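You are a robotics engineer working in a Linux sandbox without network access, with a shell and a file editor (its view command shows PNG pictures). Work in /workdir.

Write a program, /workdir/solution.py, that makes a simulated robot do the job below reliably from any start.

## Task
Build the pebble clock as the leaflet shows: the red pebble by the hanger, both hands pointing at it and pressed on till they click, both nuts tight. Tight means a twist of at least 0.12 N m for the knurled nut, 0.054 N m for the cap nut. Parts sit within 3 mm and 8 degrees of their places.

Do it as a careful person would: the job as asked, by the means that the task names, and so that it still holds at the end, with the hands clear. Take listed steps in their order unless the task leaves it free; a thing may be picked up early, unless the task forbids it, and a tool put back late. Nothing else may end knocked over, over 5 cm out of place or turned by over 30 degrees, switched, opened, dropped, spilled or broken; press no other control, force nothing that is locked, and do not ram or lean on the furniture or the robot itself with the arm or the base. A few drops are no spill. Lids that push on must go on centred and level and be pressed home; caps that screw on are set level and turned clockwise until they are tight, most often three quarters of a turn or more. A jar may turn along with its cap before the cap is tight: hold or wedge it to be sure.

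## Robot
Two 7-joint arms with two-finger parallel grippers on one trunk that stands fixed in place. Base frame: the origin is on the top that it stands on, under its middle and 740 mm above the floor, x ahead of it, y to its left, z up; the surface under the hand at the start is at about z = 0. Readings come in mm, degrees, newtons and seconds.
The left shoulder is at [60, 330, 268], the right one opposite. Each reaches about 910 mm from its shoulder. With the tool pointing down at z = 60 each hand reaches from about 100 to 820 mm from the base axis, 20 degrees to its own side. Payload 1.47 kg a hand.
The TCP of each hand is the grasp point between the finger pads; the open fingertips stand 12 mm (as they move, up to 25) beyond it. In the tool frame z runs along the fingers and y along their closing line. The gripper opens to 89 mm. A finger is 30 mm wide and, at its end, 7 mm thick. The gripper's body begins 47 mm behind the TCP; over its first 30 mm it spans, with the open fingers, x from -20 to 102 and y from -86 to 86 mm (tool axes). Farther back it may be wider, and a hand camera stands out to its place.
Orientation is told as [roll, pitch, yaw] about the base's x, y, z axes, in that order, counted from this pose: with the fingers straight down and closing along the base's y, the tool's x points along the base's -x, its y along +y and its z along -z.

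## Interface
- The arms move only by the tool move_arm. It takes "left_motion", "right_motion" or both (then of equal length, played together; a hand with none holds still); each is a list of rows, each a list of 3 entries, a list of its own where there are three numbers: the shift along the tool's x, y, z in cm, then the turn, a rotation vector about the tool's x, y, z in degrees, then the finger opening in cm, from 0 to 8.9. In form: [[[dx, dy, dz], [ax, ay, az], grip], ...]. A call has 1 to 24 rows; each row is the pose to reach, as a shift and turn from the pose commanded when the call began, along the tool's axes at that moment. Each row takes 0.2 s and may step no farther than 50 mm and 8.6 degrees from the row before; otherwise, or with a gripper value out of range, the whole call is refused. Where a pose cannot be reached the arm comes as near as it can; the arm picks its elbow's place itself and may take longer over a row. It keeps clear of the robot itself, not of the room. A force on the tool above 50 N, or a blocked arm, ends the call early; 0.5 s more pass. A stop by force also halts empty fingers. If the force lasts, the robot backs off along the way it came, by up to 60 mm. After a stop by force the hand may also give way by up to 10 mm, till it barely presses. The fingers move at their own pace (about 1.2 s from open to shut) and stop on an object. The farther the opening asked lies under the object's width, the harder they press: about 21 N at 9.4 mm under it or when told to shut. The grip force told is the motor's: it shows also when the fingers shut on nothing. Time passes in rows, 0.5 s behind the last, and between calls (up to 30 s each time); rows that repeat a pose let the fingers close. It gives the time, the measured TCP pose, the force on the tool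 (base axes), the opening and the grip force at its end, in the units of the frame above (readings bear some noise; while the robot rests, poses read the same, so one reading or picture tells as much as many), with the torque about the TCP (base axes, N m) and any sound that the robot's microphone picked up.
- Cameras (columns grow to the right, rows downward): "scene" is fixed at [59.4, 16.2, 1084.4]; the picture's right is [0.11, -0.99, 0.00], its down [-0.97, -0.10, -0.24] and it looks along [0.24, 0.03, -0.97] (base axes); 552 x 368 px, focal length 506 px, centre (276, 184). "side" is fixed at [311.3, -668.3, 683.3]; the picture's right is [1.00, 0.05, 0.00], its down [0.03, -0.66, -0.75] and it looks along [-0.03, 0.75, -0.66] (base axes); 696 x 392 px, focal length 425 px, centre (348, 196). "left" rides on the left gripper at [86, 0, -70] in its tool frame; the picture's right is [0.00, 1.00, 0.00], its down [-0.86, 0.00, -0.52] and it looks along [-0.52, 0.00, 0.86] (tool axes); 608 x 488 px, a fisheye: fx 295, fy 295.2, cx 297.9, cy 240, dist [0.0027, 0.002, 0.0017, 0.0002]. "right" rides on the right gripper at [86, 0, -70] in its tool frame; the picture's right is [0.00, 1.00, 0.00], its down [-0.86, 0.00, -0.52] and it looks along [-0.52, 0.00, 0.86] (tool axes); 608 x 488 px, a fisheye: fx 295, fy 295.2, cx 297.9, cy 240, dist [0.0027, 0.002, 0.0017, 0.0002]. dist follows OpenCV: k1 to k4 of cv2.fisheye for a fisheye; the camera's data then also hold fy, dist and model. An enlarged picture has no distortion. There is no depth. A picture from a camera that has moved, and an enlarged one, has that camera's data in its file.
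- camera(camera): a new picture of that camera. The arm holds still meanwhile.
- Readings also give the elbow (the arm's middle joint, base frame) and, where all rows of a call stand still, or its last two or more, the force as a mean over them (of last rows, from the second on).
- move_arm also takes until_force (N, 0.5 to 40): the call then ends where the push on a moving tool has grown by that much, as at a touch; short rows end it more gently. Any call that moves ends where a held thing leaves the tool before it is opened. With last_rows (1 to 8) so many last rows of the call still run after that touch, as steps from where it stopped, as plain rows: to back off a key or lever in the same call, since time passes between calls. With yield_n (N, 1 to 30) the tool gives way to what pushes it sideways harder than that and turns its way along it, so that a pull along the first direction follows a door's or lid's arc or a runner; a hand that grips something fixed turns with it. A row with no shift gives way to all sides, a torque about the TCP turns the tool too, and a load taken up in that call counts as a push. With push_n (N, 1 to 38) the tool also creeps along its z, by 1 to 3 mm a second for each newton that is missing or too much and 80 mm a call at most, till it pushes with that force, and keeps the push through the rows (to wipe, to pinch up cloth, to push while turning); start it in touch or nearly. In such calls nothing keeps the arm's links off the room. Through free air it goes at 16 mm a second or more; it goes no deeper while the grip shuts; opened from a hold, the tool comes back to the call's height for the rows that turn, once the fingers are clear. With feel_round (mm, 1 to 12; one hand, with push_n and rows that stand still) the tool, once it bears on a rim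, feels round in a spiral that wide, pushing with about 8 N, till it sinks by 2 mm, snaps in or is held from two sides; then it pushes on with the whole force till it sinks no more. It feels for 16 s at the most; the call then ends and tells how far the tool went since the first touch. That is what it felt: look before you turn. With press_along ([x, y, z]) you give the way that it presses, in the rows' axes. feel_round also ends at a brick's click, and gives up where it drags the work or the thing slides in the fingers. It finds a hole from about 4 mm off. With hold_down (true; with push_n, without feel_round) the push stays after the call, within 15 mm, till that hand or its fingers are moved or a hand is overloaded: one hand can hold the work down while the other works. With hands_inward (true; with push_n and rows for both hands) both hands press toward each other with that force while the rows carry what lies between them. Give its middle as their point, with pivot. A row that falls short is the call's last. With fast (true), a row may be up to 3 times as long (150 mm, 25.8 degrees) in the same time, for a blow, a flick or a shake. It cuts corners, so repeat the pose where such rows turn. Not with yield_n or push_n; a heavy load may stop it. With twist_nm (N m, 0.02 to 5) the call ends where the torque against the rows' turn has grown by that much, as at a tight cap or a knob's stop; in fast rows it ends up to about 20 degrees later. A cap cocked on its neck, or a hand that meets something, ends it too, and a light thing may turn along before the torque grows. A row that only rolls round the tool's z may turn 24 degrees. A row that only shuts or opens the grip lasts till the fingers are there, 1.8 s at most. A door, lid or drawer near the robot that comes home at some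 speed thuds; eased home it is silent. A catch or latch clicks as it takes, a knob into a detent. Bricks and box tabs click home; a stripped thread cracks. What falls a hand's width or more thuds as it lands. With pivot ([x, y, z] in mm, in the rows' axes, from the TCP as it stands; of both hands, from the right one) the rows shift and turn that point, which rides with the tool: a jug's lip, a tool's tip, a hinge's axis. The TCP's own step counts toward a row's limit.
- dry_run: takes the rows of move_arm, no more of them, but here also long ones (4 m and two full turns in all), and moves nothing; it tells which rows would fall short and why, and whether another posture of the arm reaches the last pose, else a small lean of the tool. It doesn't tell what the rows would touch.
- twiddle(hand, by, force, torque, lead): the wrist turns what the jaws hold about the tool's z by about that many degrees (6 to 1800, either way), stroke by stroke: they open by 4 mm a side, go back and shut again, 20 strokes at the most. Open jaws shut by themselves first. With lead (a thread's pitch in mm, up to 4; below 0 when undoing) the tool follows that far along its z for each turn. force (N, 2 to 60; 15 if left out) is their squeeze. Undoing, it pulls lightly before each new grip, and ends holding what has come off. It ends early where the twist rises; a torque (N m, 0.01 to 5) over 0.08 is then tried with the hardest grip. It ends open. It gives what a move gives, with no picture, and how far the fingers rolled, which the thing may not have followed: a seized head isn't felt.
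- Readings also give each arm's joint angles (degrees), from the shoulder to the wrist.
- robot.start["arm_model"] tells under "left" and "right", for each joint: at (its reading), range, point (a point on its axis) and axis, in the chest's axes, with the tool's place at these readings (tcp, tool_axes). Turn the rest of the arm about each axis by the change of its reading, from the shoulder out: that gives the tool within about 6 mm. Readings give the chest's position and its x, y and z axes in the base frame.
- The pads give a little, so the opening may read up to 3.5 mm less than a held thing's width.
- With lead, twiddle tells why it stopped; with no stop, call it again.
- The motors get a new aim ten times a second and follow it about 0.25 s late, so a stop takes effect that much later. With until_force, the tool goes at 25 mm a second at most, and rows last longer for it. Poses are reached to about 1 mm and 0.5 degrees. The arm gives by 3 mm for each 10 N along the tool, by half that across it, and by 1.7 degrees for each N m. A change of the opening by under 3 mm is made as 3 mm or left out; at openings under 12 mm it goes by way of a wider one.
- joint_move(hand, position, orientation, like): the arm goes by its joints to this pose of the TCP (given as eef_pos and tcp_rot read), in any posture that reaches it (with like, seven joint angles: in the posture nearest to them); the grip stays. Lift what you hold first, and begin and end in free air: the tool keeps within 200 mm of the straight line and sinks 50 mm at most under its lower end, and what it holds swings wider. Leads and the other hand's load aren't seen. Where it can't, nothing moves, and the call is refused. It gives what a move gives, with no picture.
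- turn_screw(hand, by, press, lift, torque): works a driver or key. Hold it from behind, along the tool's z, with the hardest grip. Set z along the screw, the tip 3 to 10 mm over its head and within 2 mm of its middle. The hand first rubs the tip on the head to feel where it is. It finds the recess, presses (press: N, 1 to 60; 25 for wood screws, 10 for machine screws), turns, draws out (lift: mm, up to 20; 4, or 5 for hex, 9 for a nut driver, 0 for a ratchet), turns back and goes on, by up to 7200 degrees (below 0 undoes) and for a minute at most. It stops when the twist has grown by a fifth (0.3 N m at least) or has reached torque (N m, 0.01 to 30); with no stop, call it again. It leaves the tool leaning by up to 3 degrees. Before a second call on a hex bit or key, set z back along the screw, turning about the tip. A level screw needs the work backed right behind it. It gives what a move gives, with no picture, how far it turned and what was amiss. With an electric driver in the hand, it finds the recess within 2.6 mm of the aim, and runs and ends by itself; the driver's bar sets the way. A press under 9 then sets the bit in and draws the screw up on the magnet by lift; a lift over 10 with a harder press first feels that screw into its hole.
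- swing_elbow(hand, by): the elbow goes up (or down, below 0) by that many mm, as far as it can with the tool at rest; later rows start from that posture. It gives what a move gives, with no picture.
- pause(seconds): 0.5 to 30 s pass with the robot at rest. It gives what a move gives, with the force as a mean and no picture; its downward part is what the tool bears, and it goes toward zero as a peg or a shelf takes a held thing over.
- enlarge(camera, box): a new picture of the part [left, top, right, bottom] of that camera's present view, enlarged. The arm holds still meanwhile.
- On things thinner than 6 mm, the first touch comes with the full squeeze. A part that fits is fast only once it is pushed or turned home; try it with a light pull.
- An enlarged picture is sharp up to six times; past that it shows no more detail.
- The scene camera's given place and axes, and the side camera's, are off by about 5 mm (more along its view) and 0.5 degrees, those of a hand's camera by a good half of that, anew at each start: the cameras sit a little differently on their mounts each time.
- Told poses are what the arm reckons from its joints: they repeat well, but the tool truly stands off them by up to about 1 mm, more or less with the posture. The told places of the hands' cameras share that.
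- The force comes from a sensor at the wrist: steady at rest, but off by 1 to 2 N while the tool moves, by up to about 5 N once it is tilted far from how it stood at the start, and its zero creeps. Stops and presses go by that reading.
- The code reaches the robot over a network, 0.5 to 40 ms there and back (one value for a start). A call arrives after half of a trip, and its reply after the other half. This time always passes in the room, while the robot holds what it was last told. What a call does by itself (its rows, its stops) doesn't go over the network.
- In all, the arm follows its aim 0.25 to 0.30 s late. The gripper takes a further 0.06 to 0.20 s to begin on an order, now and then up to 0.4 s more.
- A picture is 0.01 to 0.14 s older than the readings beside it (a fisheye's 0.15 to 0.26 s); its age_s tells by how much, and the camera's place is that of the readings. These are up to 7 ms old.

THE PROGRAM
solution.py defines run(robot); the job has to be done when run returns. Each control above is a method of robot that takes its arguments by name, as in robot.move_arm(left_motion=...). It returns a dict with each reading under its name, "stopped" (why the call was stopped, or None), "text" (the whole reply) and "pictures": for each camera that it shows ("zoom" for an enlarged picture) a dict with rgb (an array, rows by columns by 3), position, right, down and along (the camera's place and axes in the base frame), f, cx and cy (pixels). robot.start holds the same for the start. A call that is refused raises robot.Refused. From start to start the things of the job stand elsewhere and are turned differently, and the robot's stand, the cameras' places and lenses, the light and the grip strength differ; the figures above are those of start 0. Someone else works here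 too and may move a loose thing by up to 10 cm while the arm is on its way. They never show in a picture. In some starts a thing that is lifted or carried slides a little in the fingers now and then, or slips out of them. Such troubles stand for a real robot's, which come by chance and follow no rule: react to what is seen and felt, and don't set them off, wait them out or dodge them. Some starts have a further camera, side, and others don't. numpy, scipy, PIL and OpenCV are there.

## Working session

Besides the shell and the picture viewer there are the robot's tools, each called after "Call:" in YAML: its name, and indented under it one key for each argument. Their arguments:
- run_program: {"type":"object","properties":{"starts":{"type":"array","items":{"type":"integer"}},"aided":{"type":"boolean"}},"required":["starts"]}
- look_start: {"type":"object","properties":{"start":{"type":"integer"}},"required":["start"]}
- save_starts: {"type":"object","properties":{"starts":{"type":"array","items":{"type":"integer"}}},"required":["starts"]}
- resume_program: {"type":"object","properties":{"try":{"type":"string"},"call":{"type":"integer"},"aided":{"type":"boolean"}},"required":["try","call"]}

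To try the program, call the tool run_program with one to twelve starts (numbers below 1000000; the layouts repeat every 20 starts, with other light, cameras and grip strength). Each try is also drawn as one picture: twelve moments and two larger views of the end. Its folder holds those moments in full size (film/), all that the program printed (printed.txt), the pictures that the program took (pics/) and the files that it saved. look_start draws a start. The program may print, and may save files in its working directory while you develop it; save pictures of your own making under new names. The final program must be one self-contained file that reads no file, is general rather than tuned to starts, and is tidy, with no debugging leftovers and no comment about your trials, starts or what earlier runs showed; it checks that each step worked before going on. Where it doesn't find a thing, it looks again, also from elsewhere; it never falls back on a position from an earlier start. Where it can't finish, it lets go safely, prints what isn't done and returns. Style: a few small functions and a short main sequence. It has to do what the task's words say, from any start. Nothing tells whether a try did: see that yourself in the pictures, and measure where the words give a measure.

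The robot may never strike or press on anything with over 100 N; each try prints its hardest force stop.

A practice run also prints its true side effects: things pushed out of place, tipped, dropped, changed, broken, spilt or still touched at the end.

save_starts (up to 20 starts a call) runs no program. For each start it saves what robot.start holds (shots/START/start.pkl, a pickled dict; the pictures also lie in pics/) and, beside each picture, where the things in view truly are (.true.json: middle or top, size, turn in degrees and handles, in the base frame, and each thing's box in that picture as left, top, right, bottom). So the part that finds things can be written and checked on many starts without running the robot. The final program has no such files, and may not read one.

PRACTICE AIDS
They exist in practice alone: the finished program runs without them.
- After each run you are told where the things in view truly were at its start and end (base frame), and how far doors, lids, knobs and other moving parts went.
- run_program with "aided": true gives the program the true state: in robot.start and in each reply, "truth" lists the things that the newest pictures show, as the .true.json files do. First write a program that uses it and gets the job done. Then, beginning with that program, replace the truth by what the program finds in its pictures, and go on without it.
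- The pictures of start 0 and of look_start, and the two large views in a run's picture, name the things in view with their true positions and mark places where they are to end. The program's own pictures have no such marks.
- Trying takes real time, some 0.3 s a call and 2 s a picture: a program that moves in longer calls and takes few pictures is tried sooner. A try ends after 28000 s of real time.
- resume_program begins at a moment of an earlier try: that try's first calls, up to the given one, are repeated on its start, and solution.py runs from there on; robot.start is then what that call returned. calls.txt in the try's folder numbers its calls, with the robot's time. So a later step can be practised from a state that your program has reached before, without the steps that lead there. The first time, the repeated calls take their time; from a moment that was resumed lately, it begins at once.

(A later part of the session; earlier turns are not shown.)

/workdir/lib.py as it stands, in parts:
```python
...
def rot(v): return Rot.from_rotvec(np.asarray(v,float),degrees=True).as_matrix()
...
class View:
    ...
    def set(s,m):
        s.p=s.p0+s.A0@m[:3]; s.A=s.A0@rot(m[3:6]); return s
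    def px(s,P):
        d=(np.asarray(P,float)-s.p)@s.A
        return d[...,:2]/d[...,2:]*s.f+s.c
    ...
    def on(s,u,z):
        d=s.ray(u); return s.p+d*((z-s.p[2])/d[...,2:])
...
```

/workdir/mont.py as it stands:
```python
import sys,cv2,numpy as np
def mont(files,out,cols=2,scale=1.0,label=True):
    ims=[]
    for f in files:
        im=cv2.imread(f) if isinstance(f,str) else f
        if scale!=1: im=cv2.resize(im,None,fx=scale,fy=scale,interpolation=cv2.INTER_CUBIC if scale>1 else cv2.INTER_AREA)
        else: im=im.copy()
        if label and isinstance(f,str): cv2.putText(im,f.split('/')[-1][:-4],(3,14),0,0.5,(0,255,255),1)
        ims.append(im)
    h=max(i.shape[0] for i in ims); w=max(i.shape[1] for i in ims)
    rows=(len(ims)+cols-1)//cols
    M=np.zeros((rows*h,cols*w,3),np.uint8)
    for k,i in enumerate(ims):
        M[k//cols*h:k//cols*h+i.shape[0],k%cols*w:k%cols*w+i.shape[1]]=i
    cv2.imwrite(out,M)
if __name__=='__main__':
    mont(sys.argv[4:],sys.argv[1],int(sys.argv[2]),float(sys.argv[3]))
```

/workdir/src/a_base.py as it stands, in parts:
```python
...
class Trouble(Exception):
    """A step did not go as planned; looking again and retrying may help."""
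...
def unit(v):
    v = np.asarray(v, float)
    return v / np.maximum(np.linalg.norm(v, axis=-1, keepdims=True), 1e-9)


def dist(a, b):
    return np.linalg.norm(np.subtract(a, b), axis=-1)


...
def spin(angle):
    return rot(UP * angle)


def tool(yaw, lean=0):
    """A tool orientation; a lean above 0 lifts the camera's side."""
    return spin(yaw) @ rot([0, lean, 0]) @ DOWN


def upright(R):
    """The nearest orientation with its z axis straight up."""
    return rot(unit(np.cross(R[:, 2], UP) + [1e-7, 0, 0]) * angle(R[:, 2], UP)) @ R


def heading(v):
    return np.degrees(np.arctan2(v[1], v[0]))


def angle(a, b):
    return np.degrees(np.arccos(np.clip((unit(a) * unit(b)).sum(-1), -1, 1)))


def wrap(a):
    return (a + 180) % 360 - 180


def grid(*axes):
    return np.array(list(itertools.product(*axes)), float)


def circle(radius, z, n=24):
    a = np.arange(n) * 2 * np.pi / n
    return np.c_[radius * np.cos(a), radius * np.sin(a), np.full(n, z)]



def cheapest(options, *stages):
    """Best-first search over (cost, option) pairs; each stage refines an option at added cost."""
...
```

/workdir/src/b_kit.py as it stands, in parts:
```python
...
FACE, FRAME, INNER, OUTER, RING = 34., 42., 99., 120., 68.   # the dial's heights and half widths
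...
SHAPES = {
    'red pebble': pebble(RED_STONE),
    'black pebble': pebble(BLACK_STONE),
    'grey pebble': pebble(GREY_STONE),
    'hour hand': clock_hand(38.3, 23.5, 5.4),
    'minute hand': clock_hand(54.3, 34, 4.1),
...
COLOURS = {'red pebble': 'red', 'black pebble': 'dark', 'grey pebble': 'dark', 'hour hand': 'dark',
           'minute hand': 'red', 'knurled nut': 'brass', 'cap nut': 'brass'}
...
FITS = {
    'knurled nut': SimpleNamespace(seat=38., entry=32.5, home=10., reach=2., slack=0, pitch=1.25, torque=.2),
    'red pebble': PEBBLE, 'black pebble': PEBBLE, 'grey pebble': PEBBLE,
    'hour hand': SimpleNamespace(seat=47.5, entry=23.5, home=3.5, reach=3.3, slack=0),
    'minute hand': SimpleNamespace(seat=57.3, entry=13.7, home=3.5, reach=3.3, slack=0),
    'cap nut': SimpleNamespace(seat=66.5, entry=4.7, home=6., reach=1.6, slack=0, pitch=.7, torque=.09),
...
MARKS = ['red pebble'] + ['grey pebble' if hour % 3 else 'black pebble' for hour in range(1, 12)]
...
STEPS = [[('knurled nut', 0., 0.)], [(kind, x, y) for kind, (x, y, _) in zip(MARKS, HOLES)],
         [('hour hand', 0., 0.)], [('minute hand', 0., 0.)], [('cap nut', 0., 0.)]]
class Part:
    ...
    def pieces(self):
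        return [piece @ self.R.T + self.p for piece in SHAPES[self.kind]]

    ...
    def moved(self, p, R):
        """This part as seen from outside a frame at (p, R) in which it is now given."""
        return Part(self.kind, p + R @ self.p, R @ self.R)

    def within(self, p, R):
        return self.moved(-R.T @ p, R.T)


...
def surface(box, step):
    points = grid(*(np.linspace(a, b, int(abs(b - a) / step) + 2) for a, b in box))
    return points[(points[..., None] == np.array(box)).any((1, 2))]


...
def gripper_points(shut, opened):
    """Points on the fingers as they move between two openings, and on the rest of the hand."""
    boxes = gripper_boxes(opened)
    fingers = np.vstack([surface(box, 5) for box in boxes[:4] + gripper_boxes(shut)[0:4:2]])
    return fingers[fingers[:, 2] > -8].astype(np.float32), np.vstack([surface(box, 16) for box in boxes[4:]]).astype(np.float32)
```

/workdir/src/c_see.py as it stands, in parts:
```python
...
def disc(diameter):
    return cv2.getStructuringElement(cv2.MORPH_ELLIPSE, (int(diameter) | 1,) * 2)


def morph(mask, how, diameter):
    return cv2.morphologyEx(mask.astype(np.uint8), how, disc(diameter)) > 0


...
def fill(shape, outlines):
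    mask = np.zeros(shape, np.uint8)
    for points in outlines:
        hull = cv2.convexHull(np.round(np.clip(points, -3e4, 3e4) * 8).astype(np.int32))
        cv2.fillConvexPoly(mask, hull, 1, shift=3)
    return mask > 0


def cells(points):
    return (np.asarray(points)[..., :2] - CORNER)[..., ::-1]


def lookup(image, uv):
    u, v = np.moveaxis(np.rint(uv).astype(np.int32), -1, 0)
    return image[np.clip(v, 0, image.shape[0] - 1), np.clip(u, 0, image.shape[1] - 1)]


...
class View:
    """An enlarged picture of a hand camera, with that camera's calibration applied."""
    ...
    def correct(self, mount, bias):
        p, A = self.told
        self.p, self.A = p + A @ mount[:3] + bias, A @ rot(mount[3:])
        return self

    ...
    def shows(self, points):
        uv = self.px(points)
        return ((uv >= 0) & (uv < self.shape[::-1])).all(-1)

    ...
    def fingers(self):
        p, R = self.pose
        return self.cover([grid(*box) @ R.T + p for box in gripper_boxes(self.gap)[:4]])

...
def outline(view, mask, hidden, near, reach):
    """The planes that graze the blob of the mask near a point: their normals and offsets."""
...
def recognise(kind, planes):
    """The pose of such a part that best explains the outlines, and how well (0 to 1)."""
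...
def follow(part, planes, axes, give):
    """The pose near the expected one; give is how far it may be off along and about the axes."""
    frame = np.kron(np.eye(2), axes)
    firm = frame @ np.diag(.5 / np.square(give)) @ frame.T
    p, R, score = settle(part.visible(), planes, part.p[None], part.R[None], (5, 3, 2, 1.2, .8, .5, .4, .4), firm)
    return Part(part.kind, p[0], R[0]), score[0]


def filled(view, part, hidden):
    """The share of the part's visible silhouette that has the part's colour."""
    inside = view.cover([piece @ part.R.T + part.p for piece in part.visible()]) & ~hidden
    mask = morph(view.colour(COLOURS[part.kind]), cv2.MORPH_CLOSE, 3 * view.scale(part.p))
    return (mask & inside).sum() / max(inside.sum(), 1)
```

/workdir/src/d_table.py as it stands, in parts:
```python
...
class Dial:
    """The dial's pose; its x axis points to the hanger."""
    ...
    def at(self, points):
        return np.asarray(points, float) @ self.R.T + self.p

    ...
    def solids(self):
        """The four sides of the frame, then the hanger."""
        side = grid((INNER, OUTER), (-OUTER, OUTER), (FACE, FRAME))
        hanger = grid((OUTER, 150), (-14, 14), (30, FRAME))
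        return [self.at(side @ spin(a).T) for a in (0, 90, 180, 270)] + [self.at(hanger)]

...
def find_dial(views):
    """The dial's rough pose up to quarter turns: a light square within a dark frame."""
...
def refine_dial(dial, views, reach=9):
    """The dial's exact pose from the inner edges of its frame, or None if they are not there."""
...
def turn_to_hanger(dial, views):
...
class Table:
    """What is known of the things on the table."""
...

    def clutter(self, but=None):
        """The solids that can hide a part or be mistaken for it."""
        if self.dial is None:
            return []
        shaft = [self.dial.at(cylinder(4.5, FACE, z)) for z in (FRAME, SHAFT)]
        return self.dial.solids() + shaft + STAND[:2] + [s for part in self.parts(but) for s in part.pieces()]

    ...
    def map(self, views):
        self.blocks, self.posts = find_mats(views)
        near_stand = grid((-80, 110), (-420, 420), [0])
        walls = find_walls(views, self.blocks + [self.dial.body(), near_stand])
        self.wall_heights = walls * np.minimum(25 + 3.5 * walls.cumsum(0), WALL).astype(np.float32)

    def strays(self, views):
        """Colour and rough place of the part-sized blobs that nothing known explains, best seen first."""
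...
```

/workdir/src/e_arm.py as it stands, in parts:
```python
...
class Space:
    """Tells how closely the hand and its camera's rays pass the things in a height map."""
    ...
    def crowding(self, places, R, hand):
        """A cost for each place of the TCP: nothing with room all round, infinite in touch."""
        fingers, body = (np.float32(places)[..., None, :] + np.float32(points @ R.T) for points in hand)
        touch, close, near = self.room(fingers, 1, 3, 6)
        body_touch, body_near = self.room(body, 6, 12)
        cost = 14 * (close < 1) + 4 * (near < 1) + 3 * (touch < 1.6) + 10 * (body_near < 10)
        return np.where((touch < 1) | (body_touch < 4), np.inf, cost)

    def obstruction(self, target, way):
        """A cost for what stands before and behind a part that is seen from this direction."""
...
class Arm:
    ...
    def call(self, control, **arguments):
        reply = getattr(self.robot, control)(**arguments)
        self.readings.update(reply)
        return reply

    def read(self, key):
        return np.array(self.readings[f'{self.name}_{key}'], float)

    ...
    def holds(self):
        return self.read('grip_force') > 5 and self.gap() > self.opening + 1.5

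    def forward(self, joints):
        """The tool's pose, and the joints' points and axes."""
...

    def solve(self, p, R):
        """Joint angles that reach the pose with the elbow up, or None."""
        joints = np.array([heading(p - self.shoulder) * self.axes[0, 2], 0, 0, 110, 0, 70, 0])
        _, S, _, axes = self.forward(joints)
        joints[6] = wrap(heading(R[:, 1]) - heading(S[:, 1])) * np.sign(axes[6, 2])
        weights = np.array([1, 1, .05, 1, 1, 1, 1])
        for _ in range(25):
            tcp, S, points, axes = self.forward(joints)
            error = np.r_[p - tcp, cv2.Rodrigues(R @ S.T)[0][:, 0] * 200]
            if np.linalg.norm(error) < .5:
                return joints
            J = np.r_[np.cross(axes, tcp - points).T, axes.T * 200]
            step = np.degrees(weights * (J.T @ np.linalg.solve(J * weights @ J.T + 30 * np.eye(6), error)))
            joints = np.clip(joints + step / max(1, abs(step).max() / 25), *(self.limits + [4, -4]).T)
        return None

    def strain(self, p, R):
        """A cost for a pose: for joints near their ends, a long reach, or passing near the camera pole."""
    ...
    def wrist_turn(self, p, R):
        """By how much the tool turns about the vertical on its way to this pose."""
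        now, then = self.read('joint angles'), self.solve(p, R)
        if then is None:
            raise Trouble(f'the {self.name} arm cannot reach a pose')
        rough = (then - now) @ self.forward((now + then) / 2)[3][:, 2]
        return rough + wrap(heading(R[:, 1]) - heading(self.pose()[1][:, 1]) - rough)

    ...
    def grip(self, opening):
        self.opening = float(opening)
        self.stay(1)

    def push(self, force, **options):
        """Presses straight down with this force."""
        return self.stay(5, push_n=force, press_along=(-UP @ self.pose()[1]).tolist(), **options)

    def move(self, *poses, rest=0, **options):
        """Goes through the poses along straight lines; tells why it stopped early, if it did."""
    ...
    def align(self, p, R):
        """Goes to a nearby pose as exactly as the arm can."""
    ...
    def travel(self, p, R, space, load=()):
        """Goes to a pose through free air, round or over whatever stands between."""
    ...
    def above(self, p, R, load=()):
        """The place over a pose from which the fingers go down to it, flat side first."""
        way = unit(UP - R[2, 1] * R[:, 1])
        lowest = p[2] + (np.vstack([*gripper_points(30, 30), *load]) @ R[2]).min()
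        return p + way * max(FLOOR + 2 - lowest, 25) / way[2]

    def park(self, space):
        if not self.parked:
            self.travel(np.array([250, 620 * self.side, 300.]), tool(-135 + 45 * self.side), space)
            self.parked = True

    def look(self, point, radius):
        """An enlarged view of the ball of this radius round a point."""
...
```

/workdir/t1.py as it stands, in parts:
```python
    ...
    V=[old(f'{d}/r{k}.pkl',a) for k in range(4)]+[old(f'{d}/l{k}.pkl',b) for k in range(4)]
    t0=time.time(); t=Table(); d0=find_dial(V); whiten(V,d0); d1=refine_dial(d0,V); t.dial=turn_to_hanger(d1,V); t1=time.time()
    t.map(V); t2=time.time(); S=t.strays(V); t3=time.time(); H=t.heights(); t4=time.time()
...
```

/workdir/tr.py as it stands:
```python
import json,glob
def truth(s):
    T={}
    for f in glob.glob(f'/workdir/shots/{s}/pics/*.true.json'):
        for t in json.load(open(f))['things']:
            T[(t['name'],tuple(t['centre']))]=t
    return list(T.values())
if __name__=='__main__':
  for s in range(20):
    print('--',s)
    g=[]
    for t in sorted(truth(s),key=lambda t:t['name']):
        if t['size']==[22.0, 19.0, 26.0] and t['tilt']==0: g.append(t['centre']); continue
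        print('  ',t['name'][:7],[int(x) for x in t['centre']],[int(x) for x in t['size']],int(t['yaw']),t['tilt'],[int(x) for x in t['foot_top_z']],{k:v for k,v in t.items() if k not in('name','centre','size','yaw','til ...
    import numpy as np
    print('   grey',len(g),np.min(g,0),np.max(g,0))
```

```bash
cd /workdir && python3 - <<'EOF'
s=open('src/b_kit.py').read()
s=s.replace("    return fingers[fingers[:, 2] > -8].astype(np.float32), np.vstack([surface(box, 16) for box in boxes[4:]]).astype(np.float32)\n","    return fingers, np.vstack([surface(box, 16) for box in boxes[4:]])\n")
open('src/b_kit.py','w').write(s)
EOF
cat > src/f_plan.py <<'EOF'


# ---------------------------------------------------------------- planning a move

LEANS = (-35, -28, -20, -10, 0, 10, 20, 30, 38, 46, 54)
GRIPS = grid((0, -3.5, 3.5, -7, 7, -10, 10, -12.5, 12.5), (0, 1.5, 2, 3.2, 4.5, 6, 7.2))   # across and into the pads
YAWS = np.arange(0, 360, 15.)


def grasps(part, space):
    """For each way of holding the tool: its places round the part, and their costs."""
    axis, body = part.R[:, 2], part.pieces()[0] - part.p
    first = heading(np.cross(UP, axis) if part.tilt() > 1 else part.R[:, 1])
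    for yaw in first + YAWS:
        y = spin(yaw)[:, 0]
        if 'pebble' not in part.kind:
            y = y - axis * (y @ axis)
        if np.linalg.norm(y) < .8 or abs(unit(y)[2]) > .5:
            continue
        y = unit(y)
        down = unit(y * y[2] - UP)
        level = np.c_[np.cross(y, down), y, down]
        coaxial = np.clip(np.degrees(np.arctan2(-axis @ level[:, 0], -axis @ down)), LEANS[0], LEANS[-1])
        for lean in {*LEANS, round(coaxial)}:
            R = level @ rot([0, lean, 0])
            local = body @ R
            low, high = local[:, 1].min(), local[:, 1].max()
            contacts = np.array([local[abs(local[:, 1] - side) < .4].mean(0) for side in (low, high)])
            hold = np.min([np.minimum(15 - abs(GRIPS[:, 0] + x), GRIPS[:, 1] - z) for x, _, z in contacts], 0)
            places = part.p - np.c_[GRIPS[:, 0], np.full(len(GRIPS), -(low + high) / 2), TIP - GRIPS[:, 1]] @ R.T
            grasp = SimpleNamespace(R=R, lean=lean, width=high - low, opening=round(high - low + 9))
            grasp.hand = gripper_points(round(grasp.width), grasp.opening)
            costs = (space.crowding(places, R, grasp.hand) + np.where(hold > -.5, 30 * np.exp(-hold / 2.5), np.inf)
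                     + dist(*contacts[:, ::2]) + abs(lean) / 8 + 40 * abs(y[2]) + abs(GRIPS[:, 0]) / 5)
            if np.isfinite(costs).any():
                yield grasp, places, costs


def seat_goals(table, seats, part, grasp):
    """How a part that is held this way can go onto one of the seats."""
    R, fit = upright(part.R), FITS[part.kind]
    askew = angle(grasp.R[:, 2], -part.R[:, 2])
    if 'nut' in part.kind:
        costs = np.where((askew < 3) & (GRIPS[:, 0] == 0), 0, np.inf)
    else:
        costs = askew * (.2 if 'pebble' in part.kind else .6)
    yaws = [table.dial.yaw - heading(R[:, 0])] if 'hand' in part.kind else YAWS
    places = np.array([table.dial.seat(*seat) for seat in seats])
    yield costs, SimpleNamespace(R=R, places=places, yaws=yaws, reach=fit.reach, slack=fit.slack, seats=seats)


def rest_goals(spots, part, grasp):
    """How it can be laid on a free spot, so that it is easier to take from there."""
    for lean in LEANS:
        R = rot(grasp.R[:, 1] * (lean - grasp.lean)) @ part.R
        height = -(np.vstack(SHAPES[part.kind]) @ R[2]).min()
        tilt = angle(R[:, 2], UP)
        cost = abs(tilt - 60) if 'pebble' in part.kind else tilt / 2 + max(tilt - 40, 0)
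        yield cost + abs(lean) / 8, SimpleNamespace(R=R, places=spots + UP * (height + .3), yaws=YAWS,
                                                    reach=height - 1.6, slack=6, seats=None)


def free_spots(heights, near):
    """A few places on the bare table with room all round."""
    room = cv2.distanceTransform(np.uint8(heights == 0), cv2.DIST_L2, 5)
    spots, chosen = grid(range(130, 500, 15), range(-525, 530, 15), [0]), []
    reach = dist(abs(spots), [60, 330, 0])
    costs = np.maximum(85 - lookup(room, cells(spots)), 0) * 8 + np.maximum(290 - reach, 0) * 2 + dist(spots, near) / 2
    for spot in spots[np.argsort(costs)[:150]]:
        if len(chosen) < 4 and all(dist(spot, other) > 50 for other in chosen):
            chosen.append(spot)
    return np.array(chosen)


def plan_move(arms, part, choices, goals, space, noise):
    """The best arm, grasp and tool pose for bringing the part to one of its goals."""
    def options():
        for grasp, places, costs in choices:
            for extra, goal in goals(part, grasp):
                turn = goal.R @ part.R.T
                below = -(grasp.hand[0] @ (turn @ grasp.R)[2]).min() - (places - part.p) @ turn[2]
                short = np.maximum(below - goal.reach, 0)
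                total = np.where(short < goal.slack + .05, costs + extra + 3 * short, np.inf)
                k = total.argmin()
                yield total[k] + noise(), (grasp, places[k], goal, short[k])

    def with_arm(grasp, p, goal, short):
        for arm in arms:
            cost = arm.strain(p, grasp.R) + arm.strain(arm.above(p, grasp.R), grasp.R) / 2 + 4 * arm.parked
            yield cost + noise(), (arm, grasp, p, goal, short)

    def with_place(arm, grasp, p, goal, short):
        for yaw in goal.yaws:
            turn = spin(yaw) @ goal.R @ part.R.T
            R, places = turn @ grasp.R, goal.places + UP * short + turn @ (p - part.p)
            for k, cost in enumerate(space.crowding(places + UP, R, grasp.hand)):
                yield cost + abs(wrap(yaw)) / 40, (SimpleNamespace(
                    arm=arm, part=part, grasp=grasp, pick=p, place=places[k], R=R, short=short,
                    seat=goal.seats and goal.seats[k]),)

    def reachable(plan):
        yield plan.arm.strain(plan.place, plan.R), plan

    return cheapest(options(), with_arm, with_place, reachable)


def plan_part(arms, table, part, seats, noise):
    """Straight onto a seat where that is safe; else to a free spot, lying better."""
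    heights = table.heights(but=part, more=slices(part))
    space = Space(heights)
    choices = list(grasps(part, space))
    cost, plan = plan_move(arms, part, choices, functools.partial(seat_goals, table, seats), space, noise)
    if cost > 70:
        goals = functools.partial(rest_goals, free_spots(heights, part.p))
        other_cost, other = plan_move(arms, part, choices, goals, space, noise)
        plan = other if other_cost + 40 < cost else plan
    if plan is None:
        raise Trouble(f'there is no way to take the {part.kind}')
    return plan


def slices(part):
    """A part's peg or blade in short lengths, as obstacles for the fingers."""
    k = 2 if 'pebble' in part.kind else 0
    for piece in SHAPES[part.kind][1:]:
        points = np.vstack([piece[:, None] * s + piece[None] * (1 - s) for s in np.linspace(0, .5, 12)]).reshape(-1, 3)
        for start in np.arange(piece[:, k].min(), piece[:, k].max(), 4):
            yield points[abs(points[:, k] - start - 2) < 3] @ part.R.T + part.p


def way_out(dial, part):
    """The shortest shift that frees a part which lies partly under the dial."""
    over = morph(fill(SIZE, [cells(s) for s in (dial.body(), *dial.solids())]), cv2.MORPH_DILATE, 7)
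    for shift in np.vstack([circle(radius, 0) for radius in range(0, 40, 3)]):
        if part.p[2] < FACE and not lookup(over, cells(part.points() + shift)).any():
            return shift
    return np.zeros(3)


def viewpoint(arm, space, target, views):
    """A tool pose from which the camera sees the target freely and from a new side."""
    (p0, R0), hand = arm.pose(), gripper_points(OPEN, OPEN)

    def ways():
        for azimuth, elevation in grid(range(0, 360, 30), (45, 60, 78)):
            way = spin(azimuth) @ rot([0, -elevation, 0])[:, 0]
            alike = sum(max(55 - angle(way, view.p - target), 0) for view in views)
            yield space.obstruction(target, way) + 2 * alike + elevation / 10, (azimuth, way)

    def poses(azimuth, way):
        for turn, lean, distance in grid((-40, 0, 40), (-20, 0), (200, 260)):
            R = tool(azimuth + 180 + turn, lean)
            p = target + way * distance - R @ CAMERA
            if angle(hand[0] - CAMERA, -way @ R).min() > 13:
                yield (distance - 200 - lean) / 5 + dist(p, p0) / 50, (p, R)

    def checked(p, R):
        cost = space.crowding(p - 8 * UP, R, hand) + arm.strain(p, R)
        yield cost + (abs(arm.wrist_turn(p, R)) / 12 if np.isfinite(cost) else 0), (p, R)

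    return cheapest(ways(), poses, checked)[1]
EOF
cat > src/g_job.py <<'EOF'


# ---------------------------------------------------------------- looking round

STATIONS = ((170, 125), (430, 125), (430, 375), (250, 400))    # mirrored for the right arm


class Scout:
    """Moves the hand cameras about and keeps the table's model up to date."""

    def __init__(self, robot):
        readings = dict(robot.start)
        self.arms = [Arm(robot, readings, name) for name in ('left', 'right')]
        self.table, self.calibrated = Table(), False

    def space(self, but=None):
        return Space(self.table.heights(but))

    def go(self, arm, p, R, load=(), space=None):
        space = space or self.space()
        for other in self.arms:
            if other is not arm:
                other.park(space)
        arm.travel(p, R, space, load)

    def overlook(self, arm, spot):
        """A wide view straight down on a spot."""
        poses = [(spot + 420 * UP - R @ CAMERA, R) for R in (tool(yaw, 15) for yaw in YAWS)]
        space = self.space()

        def checked(p, R):
            cost = space.crowding(p, R, gripper_points(OPEN, OPEN)) + arm.strain(p, R)
            yield cost + (abs(arm.wrist_turn(p, R)) / 25 if np.isfinite(cost) else 0), (p, R)

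        pose = cheapest(((abs(dist(p[:2], arm.shoulder[:2]) - 420) / 15, (p, R)) for p, R in poses), checked)[1]
        if pose is None:
            return []
        arm.opening = OPEN
        self.go(arm, *pose, space=space)
        return [arm.look(spot, 205)]

    def survey(self, shift):
        """Finds the dial, the obstacles and all parts that are not known yet or have moved."""
        table = self.table
        views = [view for arm in self.arms for x, y in STATIONS
                 for view in self.overlook(arm, np.array([x, y * arm.side, 0]) + shift)]
        dial = find_dial(views)
        if not self.calibrated:
            for arm in self.arms:
                whiten(arm, dial, views)
        dial = refine_dial(dial, views)
        if dial is None:
            raise Trouble('the dial is not in full view')
        table.dial = turn_to_hanger(dial, views)
        table.map(views)
        if not self.calibrated:
            for arm in self.arms[::-1]:
                self.calibrate(arm)
            table.map([view.correct(view.arm.mount, view.arm.bias) for view in views])
            self.calibrated = True
        table.forget_missing(views)
        self.gather(table.strays(views))

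    def calibrate(self, arm):
        """Finds how the camera sits on its mount from five views of the dial's twelve holes."""
        dial, views = self.table.dial, []
        middle = dial.at(UP * FACE)
        straight = heading(middle - arm.shoulder) - 165 * arm.side * 0
        for turn, lean in ((90, 0), (0, 0), (0, 25), (0, -20), (-90, 0)):
            R = tool(arm.neutral(middle) + turn, lean)
            self.go(arm, middle - R @ [-20, 0, 115], R)
            views.append(arm.look(middle, 90))
        spots = [dark_spots(view) for view in views]

        def errors(x):
            holes = Dial(*x[6:]).holes()
            found = [view.correct(x[:6], 0).on(uv, holes[0, 2]) for view, uv in zip(views, spots)]
            return np.array([holes - seen[dist(holes[:, None], seen).argmin(1)] for seen in found])[..., :2]

        fit = least_squares(lambda x: np.r_[errors(x).ravel(), x[:3] * .02], np.r_[np.zeros(6), dial.p[:2], dial.yaw, 0],
                            loss='soft_l1', f_scale=.5)
        if np.median(abs(errors(fit.x))) > .4:
            raise Trouble(f'the {arm.name} camera could not be calibrated')
        arm.mount, arm.bias = fit.x[:6], arm.bias - UP * fit.x[9]
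        self.table.dial = Dial(*fit.x[6:9])

    def gather(self, strays):
        """Takes a close look at each of the strays, nearest first."""
        table, todo = self.table, []
        for colour, p in strays:
            if all(other != colour or dist(p[:2], q[:2]) > 19 for other, q in todo):
                todo.append((colour, p))
        here = self.arms[0].pose()[0]
        while todo:
            colour, p = todo.pop(int(np.argmin([dist(here, q) for _, q in todo])))
            if table.lacking(colour) and all(dist(p[:2], part.p[:2]) > 12 for part in table.parts()):
                self.locate(colour, p)
                here = p

    def locate(self, colour, near):
        """Recognises the part near a point from three or more sides and adds it to the loose ones."""
        table, space, views, planes, hidden = self.table, self.space(), [], [], []
        arm = min(self.arms, key=lambda arm: dist(near, arm.shoulder) + 60 * arm.parked)
        arm.opening = OPEN
        while len(views) < 5 and (pose := viewpoint(arm, space, near, views)):
            self.go(arm, *pose, space=space)
            views.append(arm.look(near, 50))
            hidden.append(table.hidden(views[-1], near))
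            planes.append(outline(views[-1], views[-1].colour(colour), hidden[-1], near, 14))
            sides = sum(len(some) > 10 for some in planes)
            if len(views) - sides > 1 + sides:
                break
            if sides >= 3:
                part, score = max((recognise(kind, np.vstack(planes)) for kind in table.lacking(colour)), key=lambda f: f[1])
                if score > .42 and np.median([filled(view, part, mask) for view, mask in zip(views, hidden)]) > .75:
                    if part.tilt() < (12 if 'nut' in part.kind else 5):
                        part.R = upright(part.R)
                    table.loose.append(part)
                    return part
        return None

    def inspect(self, arm, part, axes, give, but=None):
        """The part as one view from here shows it, or None if it is not about where it should be."""
        view = arm.look(part.points().mean(0), 45 if 'hand' in part.kind else 26)
        hidden = self.table.hidden(view, part.p, but)
        planes = outline(view, view.colour(COLOURS[part.kind]), hidden, part.p, 8)
        if len(planes) < 10:
            return None
        seen, score = follow(part, planes, axes, give)
        return seen if score > .45 and filled(view, seen, hidden) > .75 else None

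    def sight_dial(self, arm):
        """Brings the dial's pose up to date with one wide view from where the hand is."""
        dial = refine_dial(self.table.dial, [arm.look(self.table.dial.at(UP * FACE), 160)])
        if dial is None:
            raise Trouble('the dial has moved')
        self.table.dial = dial


def whiten(arm, dial, views):
    """Takes the dial's face as that camera's white."""
    face = dial.at(np.vstack([circle(radius, FACE) for radius in (30, 45, 85)]))
    pixels = np.vstack([lookup(view.rgb, view.px(face))[view.shows(face)] for view in views if view.arm is arm])
    if len(pixels) < 8:
        raise Trouble(f'the {arm.name} camera did not see the dial')
    arm.white = np.median(pixels, 0)


def dark_spots(view):
    grey = view.rgb.mean(2)
    spots = grey < .72 * cv2.morphologyEx(grey, cv2.MORPH_CLOSE, disc(41))
    _, _, stats, middles = cv2.connectedComponentsWithStats(spots.astype(np.uint8))
    middles = middles[(stats[:, 4] > 50) & (stats[:, 4] < 900)]
    if len(middles) < 6:
        raise Trouble("the dial's holes are not in view")
    return middles


# ---------------------------------------------------------------- building

class Builder(Scout):
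    def __init__(self, robot):
        super().__init__(robot)
        self.plan, self.doubt, self.random = None, 0, np.random.default_rng(0)

    def advance(self):
        """Brings one part of the current step onto its seat, or nearer to it."""
        table = self.table
        seats = table.open_seats()
        parts = [part for part in table.loose if any(part.kind == seat[0] for seat in seats)]
        if not parts:
            raise Trouble(f'the {seats[0][0]} was not found')
        for part, seat in itertools.product(parts, seats):
            if table.sits_on(part, seat):
                return self.drive_home(part, seat)
        part = max(parts, key=lambda part: (round(part.tilt() / 20), -MARKS.count(part.kind)))
        self.plan = plan = plan_part(self.arms, table, part, [seat for seat in seats if seat[0] == part.kind],
                                     lambda: self.doubt * self.random.random())
        self.pick(plan)
        if plan.seat:
            self.mount(plan)
        else:
            self.lay_down(plan, plan.place, plan.R)
            laid = plan.held.moved(plan.place, plan.R)
            if not self.locate(COLOURS[part.kind], laid.p):
                raise Trouble(f'the {part.kind} rolled away')

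    def pick(self, plan):
        arm, part, R = plan.arm, plan.part, plan.grasp.R
        arm.opening = plan.grasp.opening
        self.go(arm, arm.above(plan.pick, R), R)
        self.table.loose.remove(part)
        seen = self.inspect(arm, part, np.eye(3), (4, 4, .3, 1, 1, 6))
        if seen is None or dist(seen.p, part.p) > 3.5:
            raise Trouble(f'the {part.kind} is no longer where it was')
        plan.pick = p = plan.pick + (seen.p - part.p) * [1, 1, 0]
        arm.align(arm.above(p, R), R)
        if arm.move((p, R), rest=1, until_force=4) and arm.pose()[0][2] > p[2] + 1:
            raise Trouble(f'the fingers met something beside the {part.kind}')
        plan.held = seen.within(*arm.pose())
        plan.held.p[1] -= np.mean([f(plan.held.pieces()[0][:, 1]) for f in (min, max)])
        arm.grip(max(plan.grasp.width - 10, 3))
        if not arm.holds() or abs(arm.gap() - plan.grasp.width) > 3.5:
            raise Trouble(f'the {part.kind} is not in the fingers')
        p = p + way_out(self.table.dial, seen)
        if arm.move((p + UP, R), (p + 14 * UP, R), until_force=6):
            raise Trouble(f'the {part.kind} is caught')

    def carry(self, plan, p, R):
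        load = plan.held.pieces()
        self.go(plan.arm, plan.arm.above(p, R, load), R, load)
        if not plan.arm.holds():
            raise Trouble(f'the {plan.part.kind} slipped out of the fingers')

    def lay_down(self, plan, p, R):
        self.carry(plan, p, R)
        plan.arm.move((p, R), until_force=3)
        self.release(plan.arm, plan.grasp.opening)

    def release(self, arm, opening):
        arm.grip(opening)
        p, R = arm.pose()
        arm.move((arm.above(p, R), R), rest=2)

    def mount(self, plan):
        """Sets the held part onto its seat and presses or screws it home."""
        arm, kind, fit = plan.arm, plan.part.kind, FITS[plan.part.kind]
        self.carry(plan, plan.place + UP * fit.entry * 0, plan.R)
        self.sight_dial(arm)
        p, R = arm.pose()
        now = plan.held.moved(p, R)
        now = self.inspect(arm, now, R, (1.5, .3, 1, 1, 3, 5)) or now
        turn = np.eye(3) if 'nut' in kind else upright(now.R) @ now.R.T
        if 'hand' in kind:
            turn = spin(self.table.dial.yaw - heading(turn @ now.R[:, 0])) @ turn
        p, R = self.table.dial.seat(*plan.seat) + turn @ (p - now.p), turn @ R
        self.insert(arm, kind, p, R, plan.short)
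        if 'nut' in kind:
            self.tighten(arm, kind, p[2])
        else:
            clicked = self.press(arm, kind)
        self.release(arm, plan.grasp.opening)
        part = self.check(arm, Part(kind, self.table.dial.seat(*plan.seat), turn @ now.R), plan.seat)
        if part.p[2] > fit.seat + 1.5 or ('hand' in kind and not clicked):
            self.table.loose.append(part)
        else:
            self.table.fit(part, plan.seat)

    def insert(self, arm, kind, p, R, short):
        """Lowers the part towards the pose that seats it, feeling round where it bears on a rim."""
        fit = FITS[kind]
        arm.align(p + UP * (fit.entry + 3), R)
        for radius in (2.5, 4, 5, None):
            now, R = arm.pose()
            arm.move((np.r_[now[:2], p[2] + short], R), until_force=3.5)
            if arm.pose()[0][2] < p[2] + fit.home:
                return
            if radius:
                arm.push(8, feel_round=radius)
        raise Trouble(f'the {kind} does not go on')

    def press(self, arm, kind):
        """Presses a pebble in, or a hand on till it clicks; tells whether it did."""
        for force in (10,) if 'pebble' in kind else (12, 17, 22, 27):
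            clicked = 'snap' in arm.push(force)['text']
            if clicked:
                break
        arm.push(1)
        return clicked

    def tighten(self, arm, kind, seated):
        """Turns a nut till it is tight; seated is the TCP's height with the nut home."""
        fit = FITS[kind]
        arm.push(4)
        for _ in range(7):
            p, R = arm.pose()
            if p[2] < seated:
                arm.move((np.r_[p[:2], seated + .5], R))
            turns = min(5, (arm.pose()[0][2] - seated + .7) / fit.pitch)
            reply = arm.call('twiddle', hand=arm.name, by=360 * turns, force=18, torque=fit.torque, lead=fit.pitch)
            arm.opening = arm.gap()
            if 'rose to the torque' in (reply['stopped'] or ''):
                return
        raise Trouble(f'the {kind} does not get tight')

    def check(self, arm, expected, seat):
        """Looks at a part that should be on its seat."""
        part = self.inspect(arm, expected, np.eye(3), (.7, .7, 5, 2, 2, 15))
        if part is None or not self.table.sits_on(part, seat):
            raise Trouble(f'the {expected.kind} is not on its seat')
        return part

    def drive_home(self, part, seat):
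        """Presses or screws home a part that sits on its seat already."""
        table, kind, fit = self.table, part.kind, FITS[part.kind]
        table.loose.remove(part)
        opening = 2 * round(SHAPES[kind][0][:, 0].max() + 5) if 'nut' in kind else 8
        tips = -fit.reach if 'nut' in kind else SHAPES[kind][0][:, 2].max()
        space, hand, lift = self.space(), gripper_points(opening, opening), UP * (tips + TIP)
        options = [(space.crowding(part.p + lift, tool(yaw), hand) + 4 * arm.parked, (arm, tool(yaw)))
                   for arm in self.arms for yaw in YAWS]
        choice = cheapest(options, lambda arm, R: [(arm.strain(part.p + lift, R), (arm, R))])[1]
        if choice is None:
            raise Trouble(f'the {kind} is out of reach')
        arm, R = choice
        arm.opening = opening
        self.go(arm, arm.above(part.p + lift, R), R)
        self.sight_dial(arm)
        home = table.dial.seat(*seat)
        arm.align(np.r_[home[:2], part.p[2] + 4] + lift, R)
        if 'nut' in kind:
            arm.move((np.r_[home[:2], part.p[2]] + lift, R), until_force=3.5)
            arm.grip(opening - 20)
            self.tighten(arm, kind, (home + lift)[2])
        else:
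            arm.move((home + lift - UP, R), until_force=3.5)
            self.press(arm, kind)
        self.release(arm, opening)
        part = self.check(arm, Part(kind, home, part.R), seat)
        if part.p[2] > fit.seat + 1.5:
            raise Trouble(f'the {kind} is not home')
        table.fit(part, seat)

    def let_go(self):
        """Puts back whatever is still held and lifts both hands clear."""
        for arm in self.arms:
            p, R = arm.pose()
            if arm.holds() and not arm.move((arm.above(p, R, self.plan.held.pieces()), R), until_force=4):
                self.lay_down(self.plan, self.plan.pick, self.plan.grasp.R)
            elif p[2] < FLOOR + TIP:
                self.release(arm, arm.gap() + 8 if arm.holds() else arm.gap())


def run(robot):
    builder = Builder(robot)
    table, moves = builder.table, 0
    for attempt in range(14):
        try:
            builder.let_go()
            builder.survey(spin(100 * attempt)[:, 0] * 45 * (attempt > 0))
            while table.open_seats() and moves < 60:
                builder.advance()
                moves, builder.doubt = moves + 1, builder.doubt / 2
            break
        except (Trouble, robot.Refused) as trouble:
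            print('Looking again:', trouble)
            builder.doubt += 5
    builder.let_go()
    for arm in builder.arms:
        arm.park(builder.space())
    undone = [seat[0] for step in STEPS for seat in step if seat not in table.fitted]
    print('Not done: ' + ', '.join(undone) if undone else 'The clock is built.')
EOF
python3 - <<'EOF'
s=open('/workdir/src/g_job.py').read()
s=s.replace("        straight = heading(middle - arm.shoulder) - 165 * arm.side * 0\n","").replace("plan.place + UP * fit.entry * 0","plan.place")
open('/workdir/src/g_job.py','w').write(s)
s=open('/workdir/src/e_arm.py').read()
old=s[s.index("    def solve(self"):s.index("        weights = np.array")]
s=s.replace(old,'''    def facing(self, p):
        """The easy posture turned towards a point."""
        return np.array([heading(p - self.shoulder) * self.axes[0, 2], 0, 0, 110, 0, 70, 0])

    def neutral(self, p):
        """The tool's yaw over a point with the last joint in the middle of its range."""
        return heading(self.forward(self.facing(p))[1][:, 1]) - 90

    def solve(self, p, R):
        """Joint angles that reach the pose with the elbow up, or None."""
        joints = self.facing(p)
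        _, S, _, axes = self.forward(joints)
        joints[6] = wrap(heading(R[:, 1]) - heading(S[:, 1])) * np.sign(axes[6, 2])
''')
open('/workdir/src/e_arm.py','w').write(s)
s=open('/workdir/src/d_table.py').read()
s=s.replace('''    def clutter(self, but=None):''','''    def open_seats(self):
        """The free seats of the first step that is not done."""
        return next(filter(None, ([seat for seat in step if seat not in self.fitted] for step in STEPS)), [])

    def lacking(self, colour):
        """The kinds of this colour of which not all parts are known."""
        wanted, known = [seat[0] for step in STEPS for seat in step], [part.kind for part in self.parts()]
        return [kind for kind in SHAPES if COLOURS[kind] == colour and known.count(kind) < wanted.count(kind)]

    def sits_on(self, part, seat):
        """Whether the part is in its hole or on the shaft, though perhaps not yet home."""
        home = self.dial.seat(*seat)
        aimed = 'hand' not in part.kind or abs(wrap(heading(part.R[:, 0]) - self.dial.yaw)) < 5
        return (part.kind == seat[0] and aimed and dist(part.p[:2], home[:2]) < 2.5 and part.tilt() < 12
                and -2.5 < part.p[2] - home[2] < FITS[part.kind].home + 1.5)

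    def fit(self, part, seat):
        self.fitted[seat] = part.within(self.dial.p, self.dial.R)

    def forget_missing(self, views):
        """Drops the parts that these views do not show in their places."""
        def seen(part):
            shares = [filled(view, part, view.fingers()) for view in views if view.shows(part.p)]
            return max(shares, default=1) > .7

        self.loose = [part for part in self.loose if seen(part)]
        self.fitted = {seat: part for seat, part in self.fitted.items()
                       if 'pebble' not in part.kind or seen(part.moved(self.dial.p, self.dial.R))}

    def clutter(self, but=None):''')
open('/workdir/src/d_table.py','w').write(s)
EOF
cat > off.py <<'EOF'
import glob,pickle,time,sys
exec(''.join(open(f).read() for f in sorted(glob.glob('/workdir/src/[a-g]_*.py'))))
from tr import truth
from mont import mont
class FA:
    def __init__(s): s.mount=np.zeros(6); s.bias=np.zeros(3); s.white=np.full(3,200.)
    def pose(s): return s._p
    def gap(s): return s._g
def old(f,arm,gap=88.8):
    d=pickle.load(open(f,'rb')); arm._p=d['pose']; arm._g=gap; A=d['A']
    return View(dict(rgb=d['rgb'],f=d['f'],cx=d['c'][0],cy=d['c'][1],position=d['p'],right=A[:,0],down=A[:,1],along=A[:,2]),arm)
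def white(views,dial):
    for a in set(v.arm for v in views): whiten(a,dial,views)
def fake(s):
    r=SimpleNamespace(start=pickle.load(open(f'shots/{s}/start.pkl','rb')),Refused=KeyError); return Builder(r)
EOF
sed -i 's/whiten(V,d0)/white(V,d0)/' t1.py; python3 t1.py | cut -c1-150
cat > t4.py <<'EOF'
exec(open('off.py').read())
b=fake(7); L,R=b.arms
print(L.neutral(np.array([300,50,0])),R.neutral(np.array([300,50,0])))
for r in (180,200,215,230,260,300,500,700,750,800):
    for lean in (0,-25,25):
        p=np.array([60+r,-330,30.]); M=tool(180,lean); q=R.solve(p,M); print(r,lean,None if q is None else q.round(),round(R.strain(p,M),1),end=' | ')
    print()
t0=time.time(); R.solve(np.array([300,0,60.]),tool(-100,20)); print(time.time()-t0,[len(x) for x in gripper_points(24,33)])
EOF
python3 t4.py
```

```text
7 [-0.01  0.25] 0.5 4 16 [0.6 0.3 0.6 0. ] miss [] extra [('brass', [213.0, -301.0, 17.0])]
0 [ 0.94 -0.47] 0.1 4 16 [0.5 0.2 0.5 0. ] miss [] extra [('brass', [288.0, -252.0, 17.0])]
1 [ 0.86 -0.46] 0.1 4 16 [0.5 0.3 0.5 0. ] miss [] extra [('brass', [238.0, -195.0, 17.0])]
10 [-0.89 -0.16] -0.4 4 16 [0.5 0.3 0.4 0. ] miss [] extra [('brass', [284.0, -266.0, 17.0])]
11 [0.38 0.01] -0.5 4 16 [0.6 0.3 0.5 0. ] miss [] extra [('brass', [271.0, -250.0, 17.0])]
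13 [0.23 0.43] 0.2 4 17 [0.6 0.3 0.5 0. ] miss [] extra [('brass', [302.0, -281.0, 17.0]), ('dark', [442.0, 519.0, 9.0])]
15 [0.42 0.81] -0.2 4 16 [0.6 0.3 0.6 0. ] miss [] extra [('brass', [285.0, -276.0, 17.0])]
2 [0.37 0.15] 0.2 4 16 [0.6 0.3 0.5 0. ] miss [] extra [('brass', [247.0, -251.0, 17.0])]
3 [ 0.21 -0.19] 0.4 4 16 [0.5 0.2 0.4 0. ] miss [] extra [('brass', [278.0, -277.0, 17.0])]
4 [ 0.07 -0.18] 0.4 4 16 [0.5 0.3 0.5 0. ] miss [] extra [('brass', [278.0, -245.0, 17.0])]
5 [1.03 0.01] -0.1 4 16 [0.6 0.3 0.4 0. ] miss [] extra [('brass', [306.0, -245.0, 17.0])]
6 [-0.12  0.37] 0.5 4 16 [0.5 0.3 0.4 0. ] miss [] extra [('brass', [266.0, -274.0, 17.0])]
8 [-0.43  0.08] 0.2 4 16 [0.5 0.2 0.5 0. ] miss [] extra [('brass', [270.0, -257.0, 17.0])]
-229.389562017905 -122.2670913767345
180 0 None inf | 180 -25 [  0. -10.   0. 165.   0.  49.   0.] 10.1 | 180 25 None inf | 
200 0 None inf | 200 -25 [  0.  -6.   0. 161.   0.  50.   0.] 6.3 | 200 25 None inf | 
215 0 None inf | 215 -25 [  0.  -3.   0. 158.   0.  50.   0.] 3.3 | 215 25 None inf | 
230 0 None inf | 230 -25 [  0.  -1.   0. 155.   0.  51.   0.] 0.4 | 230 25 None inf | 
260 0 [  0. -13.   0. 171.  -0.  22.   0.] 16.3 | 260 -25 [  0.   4.   0. 149.   0.  52.   0.] 0.0 | 260 25 None inf | 
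300 0 [  0.  -6.   0. 164.  -0.  22.   0.] 8.6 | 300 -25 [  0.  10.   0. 141.   0.  54.   0.] 0.0 | 300 25 None inf | 
500 0 [  0.  24.   0. 122.  -0.  35.   0.] 0.0 | 500 -25 [ 0. 40.  0. 92.  0. 73.  0.] 0.0 | 500 25 [  0.  20.  -0. 142.  -0.  -8.   0.] 27.5 | 
700 0 [ 0. 62. -0. 55. -0. 63.  0.] 16.7 | 700 -25 None inf | 700 25 [ 0. 46. -0. 94. -0. 15.  0.] 21.6 | 
750 0 None inf | 750 -25 None inf | 750 25 [ 0. 55. -0. 77. -0. 23.  0.] 25.0 | 
800 0 None inf | 800 -25 None inf | 800 25 [ 0. 68. -0. 52. -0. 35.  0.] 33.3 | 
0.0010991096496582031 [1044, 958]
```

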